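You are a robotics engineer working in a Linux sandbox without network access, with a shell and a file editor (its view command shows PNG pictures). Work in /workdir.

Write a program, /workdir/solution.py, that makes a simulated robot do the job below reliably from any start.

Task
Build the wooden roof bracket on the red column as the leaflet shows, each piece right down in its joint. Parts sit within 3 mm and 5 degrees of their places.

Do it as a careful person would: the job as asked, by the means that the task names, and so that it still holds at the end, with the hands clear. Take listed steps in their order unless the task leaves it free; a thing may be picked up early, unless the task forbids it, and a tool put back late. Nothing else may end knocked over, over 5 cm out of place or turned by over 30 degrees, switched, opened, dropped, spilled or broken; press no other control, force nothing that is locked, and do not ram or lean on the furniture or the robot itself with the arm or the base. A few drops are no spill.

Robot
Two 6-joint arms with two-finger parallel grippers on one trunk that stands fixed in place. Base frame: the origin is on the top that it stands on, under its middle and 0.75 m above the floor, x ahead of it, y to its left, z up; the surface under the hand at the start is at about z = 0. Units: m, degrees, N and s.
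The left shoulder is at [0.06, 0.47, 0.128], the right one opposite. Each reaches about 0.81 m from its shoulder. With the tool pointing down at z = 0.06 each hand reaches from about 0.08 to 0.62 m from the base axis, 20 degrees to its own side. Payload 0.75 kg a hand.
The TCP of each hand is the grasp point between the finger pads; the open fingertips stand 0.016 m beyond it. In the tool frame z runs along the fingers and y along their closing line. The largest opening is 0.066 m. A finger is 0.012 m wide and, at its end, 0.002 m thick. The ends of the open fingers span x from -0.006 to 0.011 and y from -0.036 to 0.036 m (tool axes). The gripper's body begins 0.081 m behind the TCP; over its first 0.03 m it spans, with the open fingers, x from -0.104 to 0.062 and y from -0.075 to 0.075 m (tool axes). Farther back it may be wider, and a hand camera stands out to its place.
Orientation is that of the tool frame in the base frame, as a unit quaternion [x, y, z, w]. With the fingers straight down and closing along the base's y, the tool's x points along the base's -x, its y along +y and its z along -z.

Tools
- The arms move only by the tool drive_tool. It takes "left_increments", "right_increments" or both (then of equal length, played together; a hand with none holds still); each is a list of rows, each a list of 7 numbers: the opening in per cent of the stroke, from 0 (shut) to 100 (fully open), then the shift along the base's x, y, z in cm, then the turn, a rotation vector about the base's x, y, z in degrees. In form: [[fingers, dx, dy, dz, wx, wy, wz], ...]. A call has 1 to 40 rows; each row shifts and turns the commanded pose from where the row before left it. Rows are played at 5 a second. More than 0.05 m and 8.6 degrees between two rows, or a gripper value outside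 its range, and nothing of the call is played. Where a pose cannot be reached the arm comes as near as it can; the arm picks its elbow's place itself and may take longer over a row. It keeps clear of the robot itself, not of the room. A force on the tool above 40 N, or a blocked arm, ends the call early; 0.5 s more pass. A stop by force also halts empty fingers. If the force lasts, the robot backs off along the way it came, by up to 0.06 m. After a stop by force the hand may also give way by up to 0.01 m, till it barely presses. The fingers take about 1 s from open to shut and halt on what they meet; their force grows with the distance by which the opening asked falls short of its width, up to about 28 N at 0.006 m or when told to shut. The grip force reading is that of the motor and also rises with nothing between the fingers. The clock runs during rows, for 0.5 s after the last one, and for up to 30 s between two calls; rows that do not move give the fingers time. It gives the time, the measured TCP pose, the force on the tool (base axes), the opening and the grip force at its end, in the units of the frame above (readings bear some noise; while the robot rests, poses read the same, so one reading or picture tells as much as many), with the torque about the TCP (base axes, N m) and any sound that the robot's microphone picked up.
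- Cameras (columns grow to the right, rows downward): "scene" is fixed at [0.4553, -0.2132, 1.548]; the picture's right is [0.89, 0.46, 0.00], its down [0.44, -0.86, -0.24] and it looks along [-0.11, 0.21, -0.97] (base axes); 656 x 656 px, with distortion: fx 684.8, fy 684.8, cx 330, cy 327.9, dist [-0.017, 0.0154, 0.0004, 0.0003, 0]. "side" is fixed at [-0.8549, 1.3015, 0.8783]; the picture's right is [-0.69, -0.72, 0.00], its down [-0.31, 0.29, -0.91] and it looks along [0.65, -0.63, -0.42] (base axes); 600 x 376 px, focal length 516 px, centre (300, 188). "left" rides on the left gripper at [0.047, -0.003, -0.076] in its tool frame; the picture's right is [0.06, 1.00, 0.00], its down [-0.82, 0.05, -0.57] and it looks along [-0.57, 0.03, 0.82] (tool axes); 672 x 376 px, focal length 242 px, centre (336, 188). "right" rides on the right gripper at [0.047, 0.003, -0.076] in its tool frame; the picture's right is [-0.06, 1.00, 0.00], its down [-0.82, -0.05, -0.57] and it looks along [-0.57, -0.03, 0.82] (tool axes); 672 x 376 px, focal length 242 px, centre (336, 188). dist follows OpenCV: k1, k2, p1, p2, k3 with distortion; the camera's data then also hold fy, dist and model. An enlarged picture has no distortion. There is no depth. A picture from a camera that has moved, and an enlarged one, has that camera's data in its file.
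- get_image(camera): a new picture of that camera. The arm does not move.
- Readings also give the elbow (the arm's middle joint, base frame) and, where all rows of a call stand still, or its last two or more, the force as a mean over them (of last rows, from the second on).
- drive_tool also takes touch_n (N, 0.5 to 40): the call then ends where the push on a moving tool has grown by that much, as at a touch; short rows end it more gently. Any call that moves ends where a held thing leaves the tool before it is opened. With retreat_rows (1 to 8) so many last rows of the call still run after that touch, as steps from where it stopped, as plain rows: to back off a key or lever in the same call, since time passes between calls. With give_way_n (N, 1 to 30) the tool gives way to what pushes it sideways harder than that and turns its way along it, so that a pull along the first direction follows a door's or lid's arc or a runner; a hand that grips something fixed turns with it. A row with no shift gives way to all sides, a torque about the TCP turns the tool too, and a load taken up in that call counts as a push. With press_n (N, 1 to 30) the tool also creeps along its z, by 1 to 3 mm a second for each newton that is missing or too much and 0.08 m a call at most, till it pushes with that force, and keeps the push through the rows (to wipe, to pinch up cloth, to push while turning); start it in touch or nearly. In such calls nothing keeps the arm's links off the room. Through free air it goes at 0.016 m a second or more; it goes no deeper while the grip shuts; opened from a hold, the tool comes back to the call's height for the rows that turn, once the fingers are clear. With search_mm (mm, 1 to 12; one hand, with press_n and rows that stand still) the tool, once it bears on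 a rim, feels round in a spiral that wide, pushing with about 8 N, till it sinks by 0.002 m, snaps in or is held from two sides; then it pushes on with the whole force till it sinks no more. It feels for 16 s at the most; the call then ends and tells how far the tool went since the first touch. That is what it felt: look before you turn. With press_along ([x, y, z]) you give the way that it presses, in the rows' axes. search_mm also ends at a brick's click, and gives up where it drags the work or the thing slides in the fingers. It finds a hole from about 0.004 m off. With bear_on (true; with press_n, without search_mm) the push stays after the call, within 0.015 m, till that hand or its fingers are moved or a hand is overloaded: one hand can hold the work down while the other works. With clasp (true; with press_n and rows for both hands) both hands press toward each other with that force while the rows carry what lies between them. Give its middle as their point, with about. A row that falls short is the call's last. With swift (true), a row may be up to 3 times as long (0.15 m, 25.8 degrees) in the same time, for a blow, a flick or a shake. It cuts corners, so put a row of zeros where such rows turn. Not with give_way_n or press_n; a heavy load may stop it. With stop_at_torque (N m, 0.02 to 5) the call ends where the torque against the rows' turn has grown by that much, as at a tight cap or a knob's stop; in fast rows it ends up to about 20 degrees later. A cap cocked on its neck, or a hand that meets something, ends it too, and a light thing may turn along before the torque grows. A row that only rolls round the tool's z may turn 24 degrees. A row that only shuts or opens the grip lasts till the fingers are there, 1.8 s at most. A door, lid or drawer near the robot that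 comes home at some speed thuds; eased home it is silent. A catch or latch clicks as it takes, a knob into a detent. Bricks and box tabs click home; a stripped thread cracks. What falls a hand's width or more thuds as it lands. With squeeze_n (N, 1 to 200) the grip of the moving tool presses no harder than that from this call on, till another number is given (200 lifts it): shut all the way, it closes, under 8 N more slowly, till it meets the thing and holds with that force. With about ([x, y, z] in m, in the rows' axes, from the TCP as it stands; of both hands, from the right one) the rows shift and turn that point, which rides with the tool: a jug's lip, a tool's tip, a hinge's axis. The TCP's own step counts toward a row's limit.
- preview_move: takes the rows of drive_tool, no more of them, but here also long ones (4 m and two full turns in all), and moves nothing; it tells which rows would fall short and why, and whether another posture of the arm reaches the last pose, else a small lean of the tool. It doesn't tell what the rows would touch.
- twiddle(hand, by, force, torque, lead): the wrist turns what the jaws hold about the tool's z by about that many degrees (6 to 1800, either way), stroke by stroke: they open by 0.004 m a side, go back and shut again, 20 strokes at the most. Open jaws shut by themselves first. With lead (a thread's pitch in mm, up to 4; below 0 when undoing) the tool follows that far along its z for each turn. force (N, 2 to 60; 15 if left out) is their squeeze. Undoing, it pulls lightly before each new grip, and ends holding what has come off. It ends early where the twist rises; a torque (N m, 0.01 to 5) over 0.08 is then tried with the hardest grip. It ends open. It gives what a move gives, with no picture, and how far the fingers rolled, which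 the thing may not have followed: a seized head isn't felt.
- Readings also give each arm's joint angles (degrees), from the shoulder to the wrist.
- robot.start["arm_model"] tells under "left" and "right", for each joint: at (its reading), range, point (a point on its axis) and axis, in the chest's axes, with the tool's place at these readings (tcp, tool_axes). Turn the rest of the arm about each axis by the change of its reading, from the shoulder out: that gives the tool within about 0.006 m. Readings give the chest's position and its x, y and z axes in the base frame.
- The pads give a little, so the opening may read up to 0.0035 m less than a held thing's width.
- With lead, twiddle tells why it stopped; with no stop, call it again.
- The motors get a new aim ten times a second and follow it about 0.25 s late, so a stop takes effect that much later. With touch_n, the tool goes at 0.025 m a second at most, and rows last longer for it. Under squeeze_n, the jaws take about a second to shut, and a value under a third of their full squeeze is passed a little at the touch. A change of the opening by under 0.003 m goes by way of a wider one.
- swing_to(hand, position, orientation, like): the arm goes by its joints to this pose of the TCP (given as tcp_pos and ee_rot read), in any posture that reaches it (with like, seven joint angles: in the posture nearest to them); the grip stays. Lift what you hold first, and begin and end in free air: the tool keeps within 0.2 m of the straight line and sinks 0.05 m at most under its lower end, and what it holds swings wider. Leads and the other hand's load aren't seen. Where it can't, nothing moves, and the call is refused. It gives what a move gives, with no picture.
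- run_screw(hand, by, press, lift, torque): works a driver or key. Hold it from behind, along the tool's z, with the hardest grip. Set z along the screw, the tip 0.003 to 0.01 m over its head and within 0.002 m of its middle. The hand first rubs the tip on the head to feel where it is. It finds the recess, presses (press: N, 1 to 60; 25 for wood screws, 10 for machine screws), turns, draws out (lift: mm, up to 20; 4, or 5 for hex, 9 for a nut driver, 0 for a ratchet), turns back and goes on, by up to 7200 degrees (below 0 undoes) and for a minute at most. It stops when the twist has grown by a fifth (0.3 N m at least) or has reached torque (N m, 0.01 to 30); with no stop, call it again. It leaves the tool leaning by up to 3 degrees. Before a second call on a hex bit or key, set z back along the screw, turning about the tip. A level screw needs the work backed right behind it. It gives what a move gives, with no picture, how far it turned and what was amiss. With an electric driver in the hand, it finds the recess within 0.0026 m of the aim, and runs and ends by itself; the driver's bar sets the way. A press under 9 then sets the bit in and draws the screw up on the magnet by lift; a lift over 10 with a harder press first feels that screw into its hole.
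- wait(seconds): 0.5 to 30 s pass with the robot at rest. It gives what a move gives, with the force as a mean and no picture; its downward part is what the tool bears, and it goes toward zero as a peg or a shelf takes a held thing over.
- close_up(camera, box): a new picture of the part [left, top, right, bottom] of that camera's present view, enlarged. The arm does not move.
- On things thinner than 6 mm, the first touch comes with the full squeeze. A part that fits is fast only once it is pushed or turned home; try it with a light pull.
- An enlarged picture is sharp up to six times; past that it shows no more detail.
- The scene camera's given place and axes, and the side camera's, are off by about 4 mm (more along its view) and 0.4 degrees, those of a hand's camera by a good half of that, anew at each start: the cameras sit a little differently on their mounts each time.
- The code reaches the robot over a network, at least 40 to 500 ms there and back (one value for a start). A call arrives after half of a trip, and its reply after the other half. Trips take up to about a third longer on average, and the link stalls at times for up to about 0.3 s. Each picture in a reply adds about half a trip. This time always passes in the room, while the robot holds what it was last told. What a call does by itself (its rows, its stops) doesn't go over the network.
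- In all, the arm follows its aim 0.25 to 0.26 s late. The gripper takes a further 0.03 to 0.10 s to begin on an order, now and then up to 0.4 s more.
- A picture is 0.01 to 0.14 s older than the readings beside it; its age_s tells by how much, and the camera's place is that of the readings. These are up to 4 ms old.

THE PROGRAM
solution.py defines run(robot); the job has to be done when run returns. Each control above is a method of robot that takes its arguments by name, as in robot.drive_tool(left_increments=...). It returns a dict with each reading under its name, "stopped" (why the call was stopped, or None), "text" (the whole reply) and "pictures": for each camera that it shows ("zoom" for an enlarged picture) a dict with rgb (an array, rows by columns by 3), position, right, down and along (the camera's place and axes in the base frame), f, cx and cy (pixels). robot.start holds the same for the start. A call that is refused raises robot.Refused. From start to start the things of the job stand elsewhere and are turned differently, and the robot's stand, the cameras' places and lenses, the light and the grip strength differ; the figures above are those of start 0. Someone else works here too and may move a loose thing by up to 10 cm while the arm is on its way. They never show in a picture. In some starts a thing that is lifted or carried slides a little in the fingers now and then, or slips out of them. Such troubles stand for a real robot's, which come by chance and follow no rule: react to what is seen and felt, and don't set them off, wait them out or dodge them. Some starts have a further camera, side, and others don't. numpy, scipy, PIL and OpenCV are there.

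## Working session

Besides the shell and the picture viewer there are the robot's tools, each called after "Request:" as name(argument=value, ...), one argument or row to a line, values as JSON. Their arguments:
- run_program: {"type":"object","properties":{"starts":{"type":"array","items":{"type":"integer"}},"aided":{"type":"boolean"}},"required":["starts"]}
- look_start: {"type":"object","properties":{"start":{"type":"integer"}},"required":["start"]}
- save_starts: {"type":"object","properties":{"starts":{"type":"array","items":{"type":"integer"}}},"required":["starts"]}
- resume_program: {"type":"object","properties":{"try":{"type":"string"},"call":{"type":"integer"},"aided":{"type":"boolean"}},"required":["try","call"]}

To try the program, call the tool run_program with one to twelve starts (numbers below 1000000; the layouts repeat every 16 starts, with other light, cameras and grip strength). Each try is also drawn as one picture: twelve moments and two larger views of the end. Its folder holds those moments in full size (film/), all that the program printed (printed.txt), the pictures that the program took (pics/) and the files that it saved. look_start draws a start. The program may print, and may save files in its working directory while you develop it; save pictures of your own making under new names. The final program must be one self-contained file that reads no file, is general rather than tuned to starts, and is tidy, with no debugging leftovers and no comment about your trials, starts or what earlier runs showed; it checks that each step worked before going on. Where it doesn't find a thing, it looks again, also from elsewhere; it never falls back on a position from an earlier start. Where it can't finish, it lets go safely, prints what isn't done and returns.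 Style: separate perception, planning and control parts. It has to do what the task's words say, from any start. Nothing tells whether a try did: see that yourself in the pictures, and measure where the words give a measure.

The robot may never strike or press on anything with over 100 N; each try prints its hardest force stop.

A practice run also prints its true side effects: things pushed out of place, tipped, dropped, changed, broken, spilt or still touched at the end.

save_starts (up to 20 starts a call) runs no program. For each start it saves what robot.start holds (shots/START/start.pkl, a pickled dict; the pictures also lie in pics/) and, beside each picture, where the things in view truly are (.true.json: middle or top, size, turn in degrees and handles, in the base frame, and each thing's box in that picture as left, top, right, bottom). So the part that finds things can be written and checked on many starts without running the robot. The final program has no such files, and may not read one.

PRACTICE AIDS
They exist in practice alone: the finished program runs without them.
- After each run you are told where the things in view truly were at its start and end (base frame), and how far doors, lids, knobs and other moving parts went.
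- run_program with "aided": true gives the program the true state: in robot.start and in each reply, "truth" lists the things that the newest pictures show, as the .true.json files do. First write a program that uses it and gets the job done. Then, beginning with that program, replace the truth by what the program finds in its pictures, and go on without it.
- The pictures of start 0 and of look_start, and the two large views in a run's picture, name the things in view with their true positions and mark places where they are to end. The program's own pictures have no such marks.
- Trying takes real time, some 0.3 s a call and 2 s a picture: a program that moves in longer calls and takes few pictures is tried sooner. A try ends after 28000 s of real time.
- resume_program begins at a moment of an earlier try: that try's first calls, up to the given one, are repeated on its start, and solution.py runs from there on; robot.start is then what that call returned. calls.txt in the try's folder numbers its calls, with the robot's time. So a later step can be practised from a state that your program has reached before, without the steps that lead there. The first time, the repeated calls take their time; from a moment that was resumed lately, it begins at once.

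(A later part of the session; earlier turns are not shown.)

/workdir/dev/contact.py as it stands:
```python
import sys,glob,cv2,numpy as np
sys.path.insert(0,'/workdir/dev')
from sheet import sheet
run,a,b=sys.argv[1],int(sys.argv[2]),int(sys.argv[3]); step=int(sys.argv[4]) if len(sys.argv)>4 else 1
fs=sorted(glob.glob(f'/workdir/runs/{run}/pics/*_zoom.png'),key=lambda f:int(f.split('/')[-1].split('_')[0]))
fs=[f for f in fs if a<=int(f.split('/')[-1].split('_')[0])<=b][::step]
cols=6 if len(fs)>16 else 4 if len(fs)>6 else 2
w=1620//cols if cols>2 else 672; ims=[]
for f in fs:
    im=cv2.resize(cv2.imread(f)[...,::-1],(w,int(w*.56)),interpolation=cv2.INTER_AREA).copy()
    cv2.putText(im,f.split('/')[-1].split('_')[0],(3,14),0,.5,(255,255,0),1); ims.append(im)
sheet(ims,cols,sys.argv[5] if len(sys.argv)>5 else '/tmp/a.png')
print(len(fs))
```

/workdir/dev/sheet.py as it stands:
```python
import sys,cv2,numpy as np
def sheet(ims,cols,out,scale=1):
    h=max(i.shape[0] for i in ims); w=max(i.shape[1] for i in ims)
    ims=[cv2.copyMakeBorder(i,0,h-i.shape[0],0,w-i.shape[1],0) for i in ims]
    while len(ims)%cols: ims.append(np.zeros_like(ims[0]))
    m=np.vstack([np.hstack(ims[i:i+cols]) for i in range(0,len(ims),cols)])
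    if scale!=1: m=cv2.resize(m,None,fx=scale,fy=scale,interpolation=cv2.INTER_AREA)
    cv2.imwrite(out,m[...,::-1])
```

View /tmp/a.png

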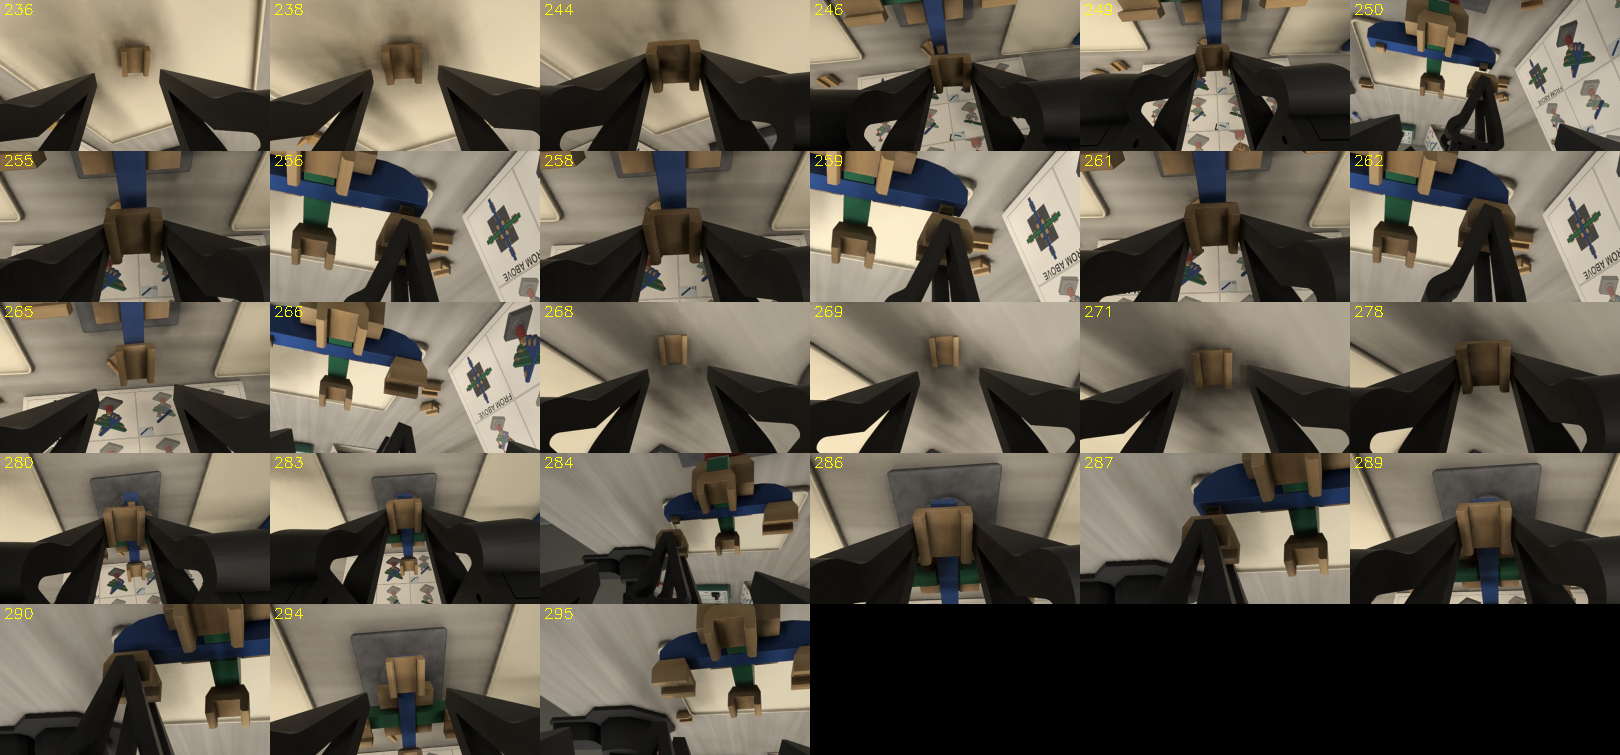

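View /tmp/b.png

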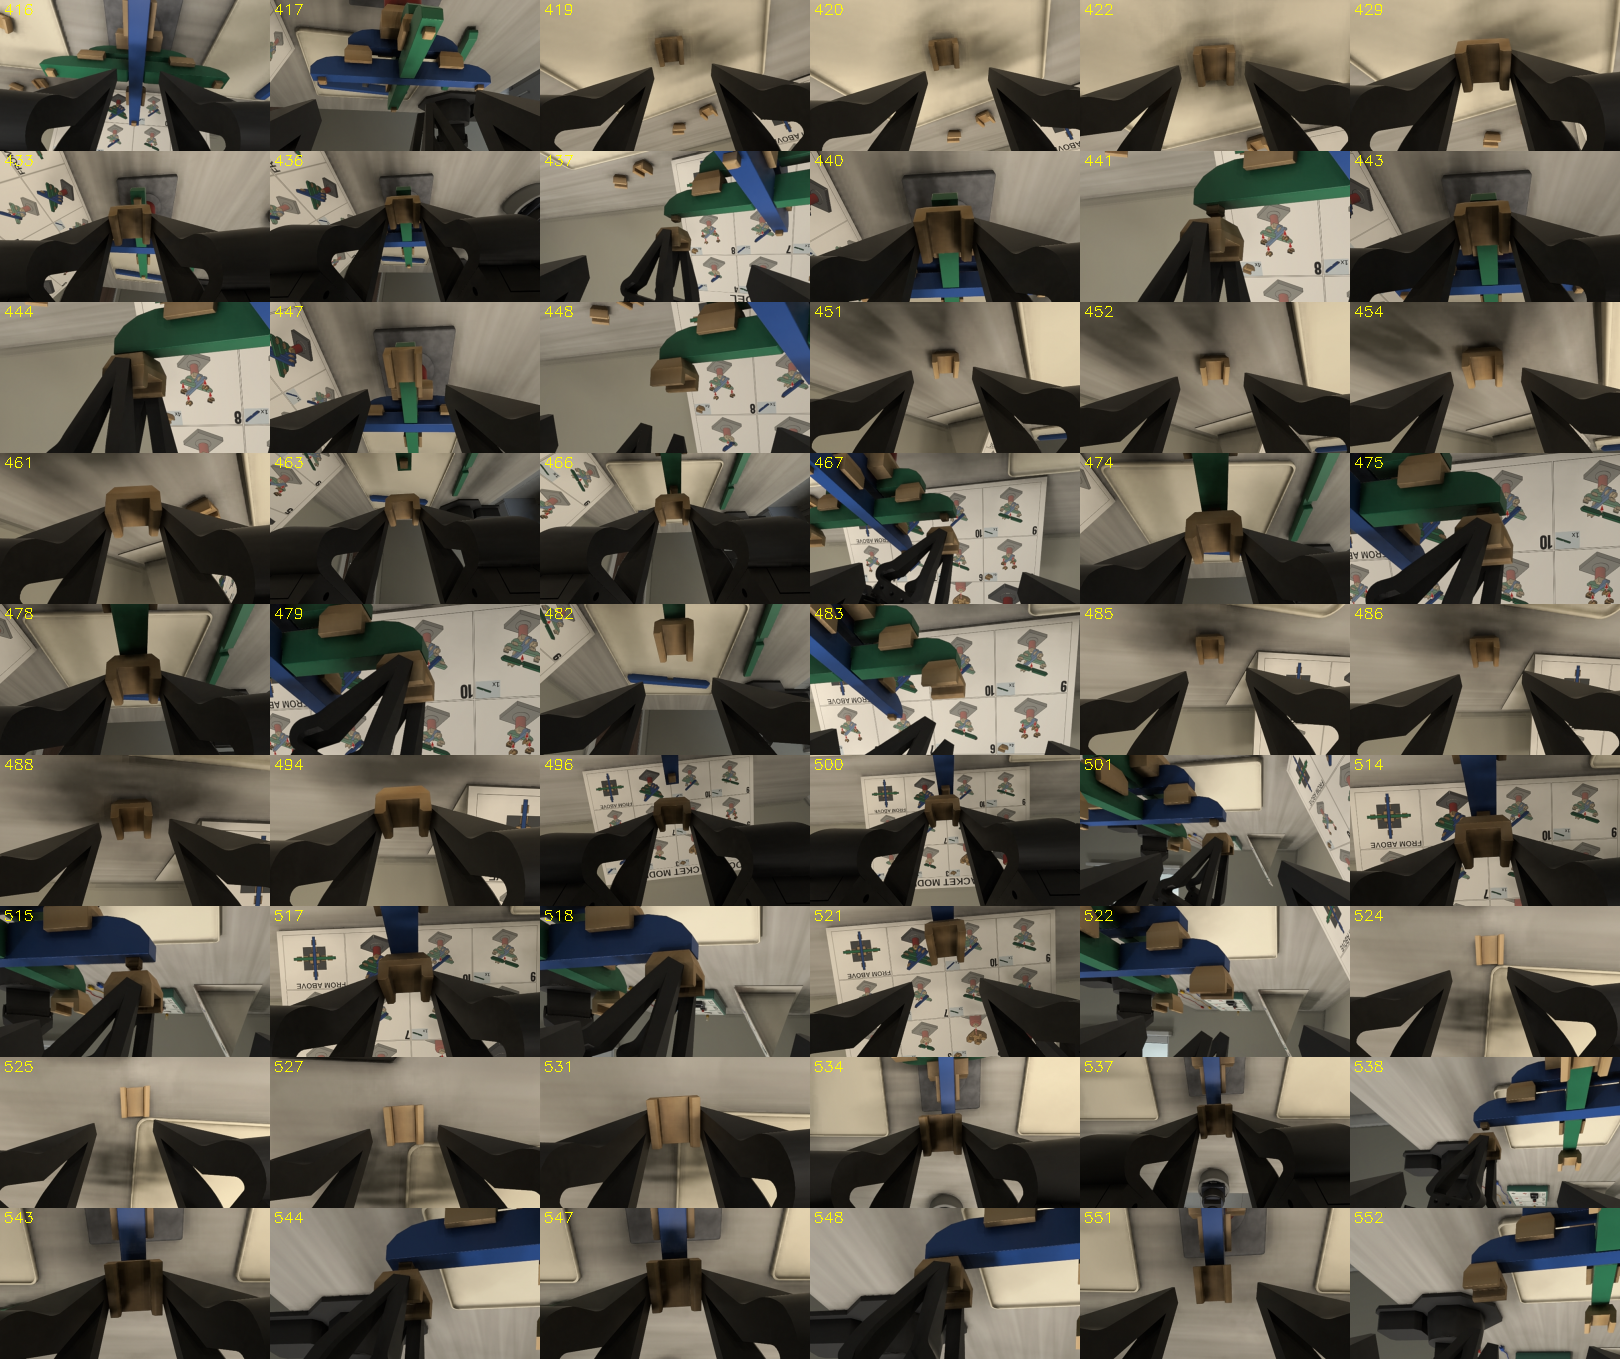

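View /tmp/c.png

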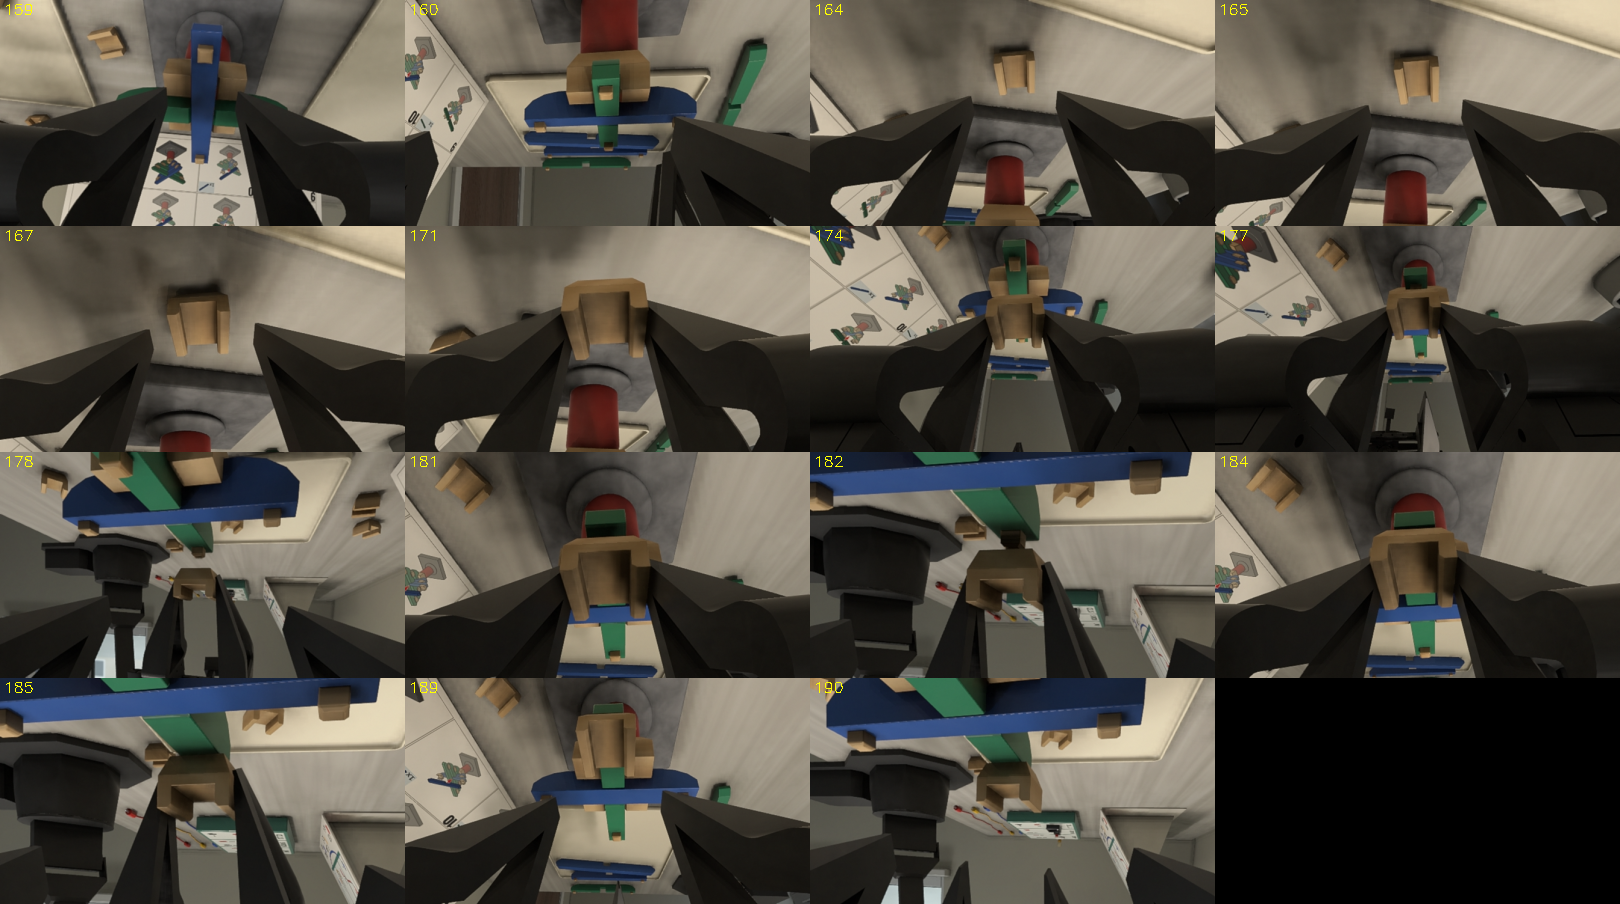

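```bash
cd /workdir && python3 dev/contact.py 045_start3013 121 158 1 /tmp/d.png
```

```text
14
```

```bash
cd /workdir && python3 dev/contact.py 045_start3013 14 42 1 /tmp/a.png
```

```text
14
```

View /tmp/a.png

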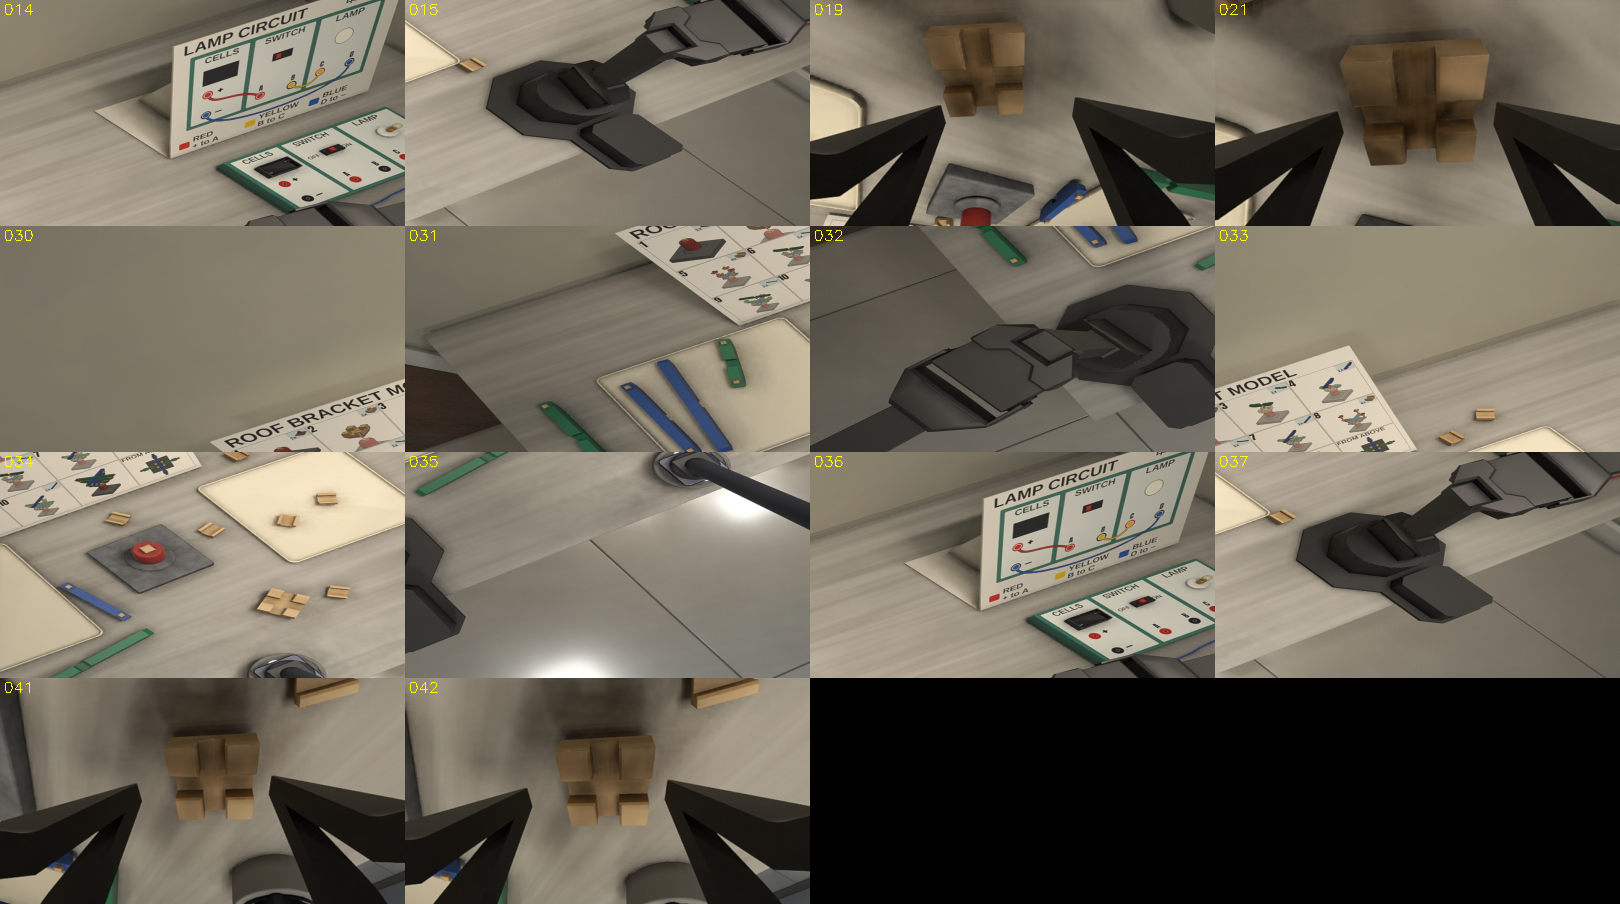

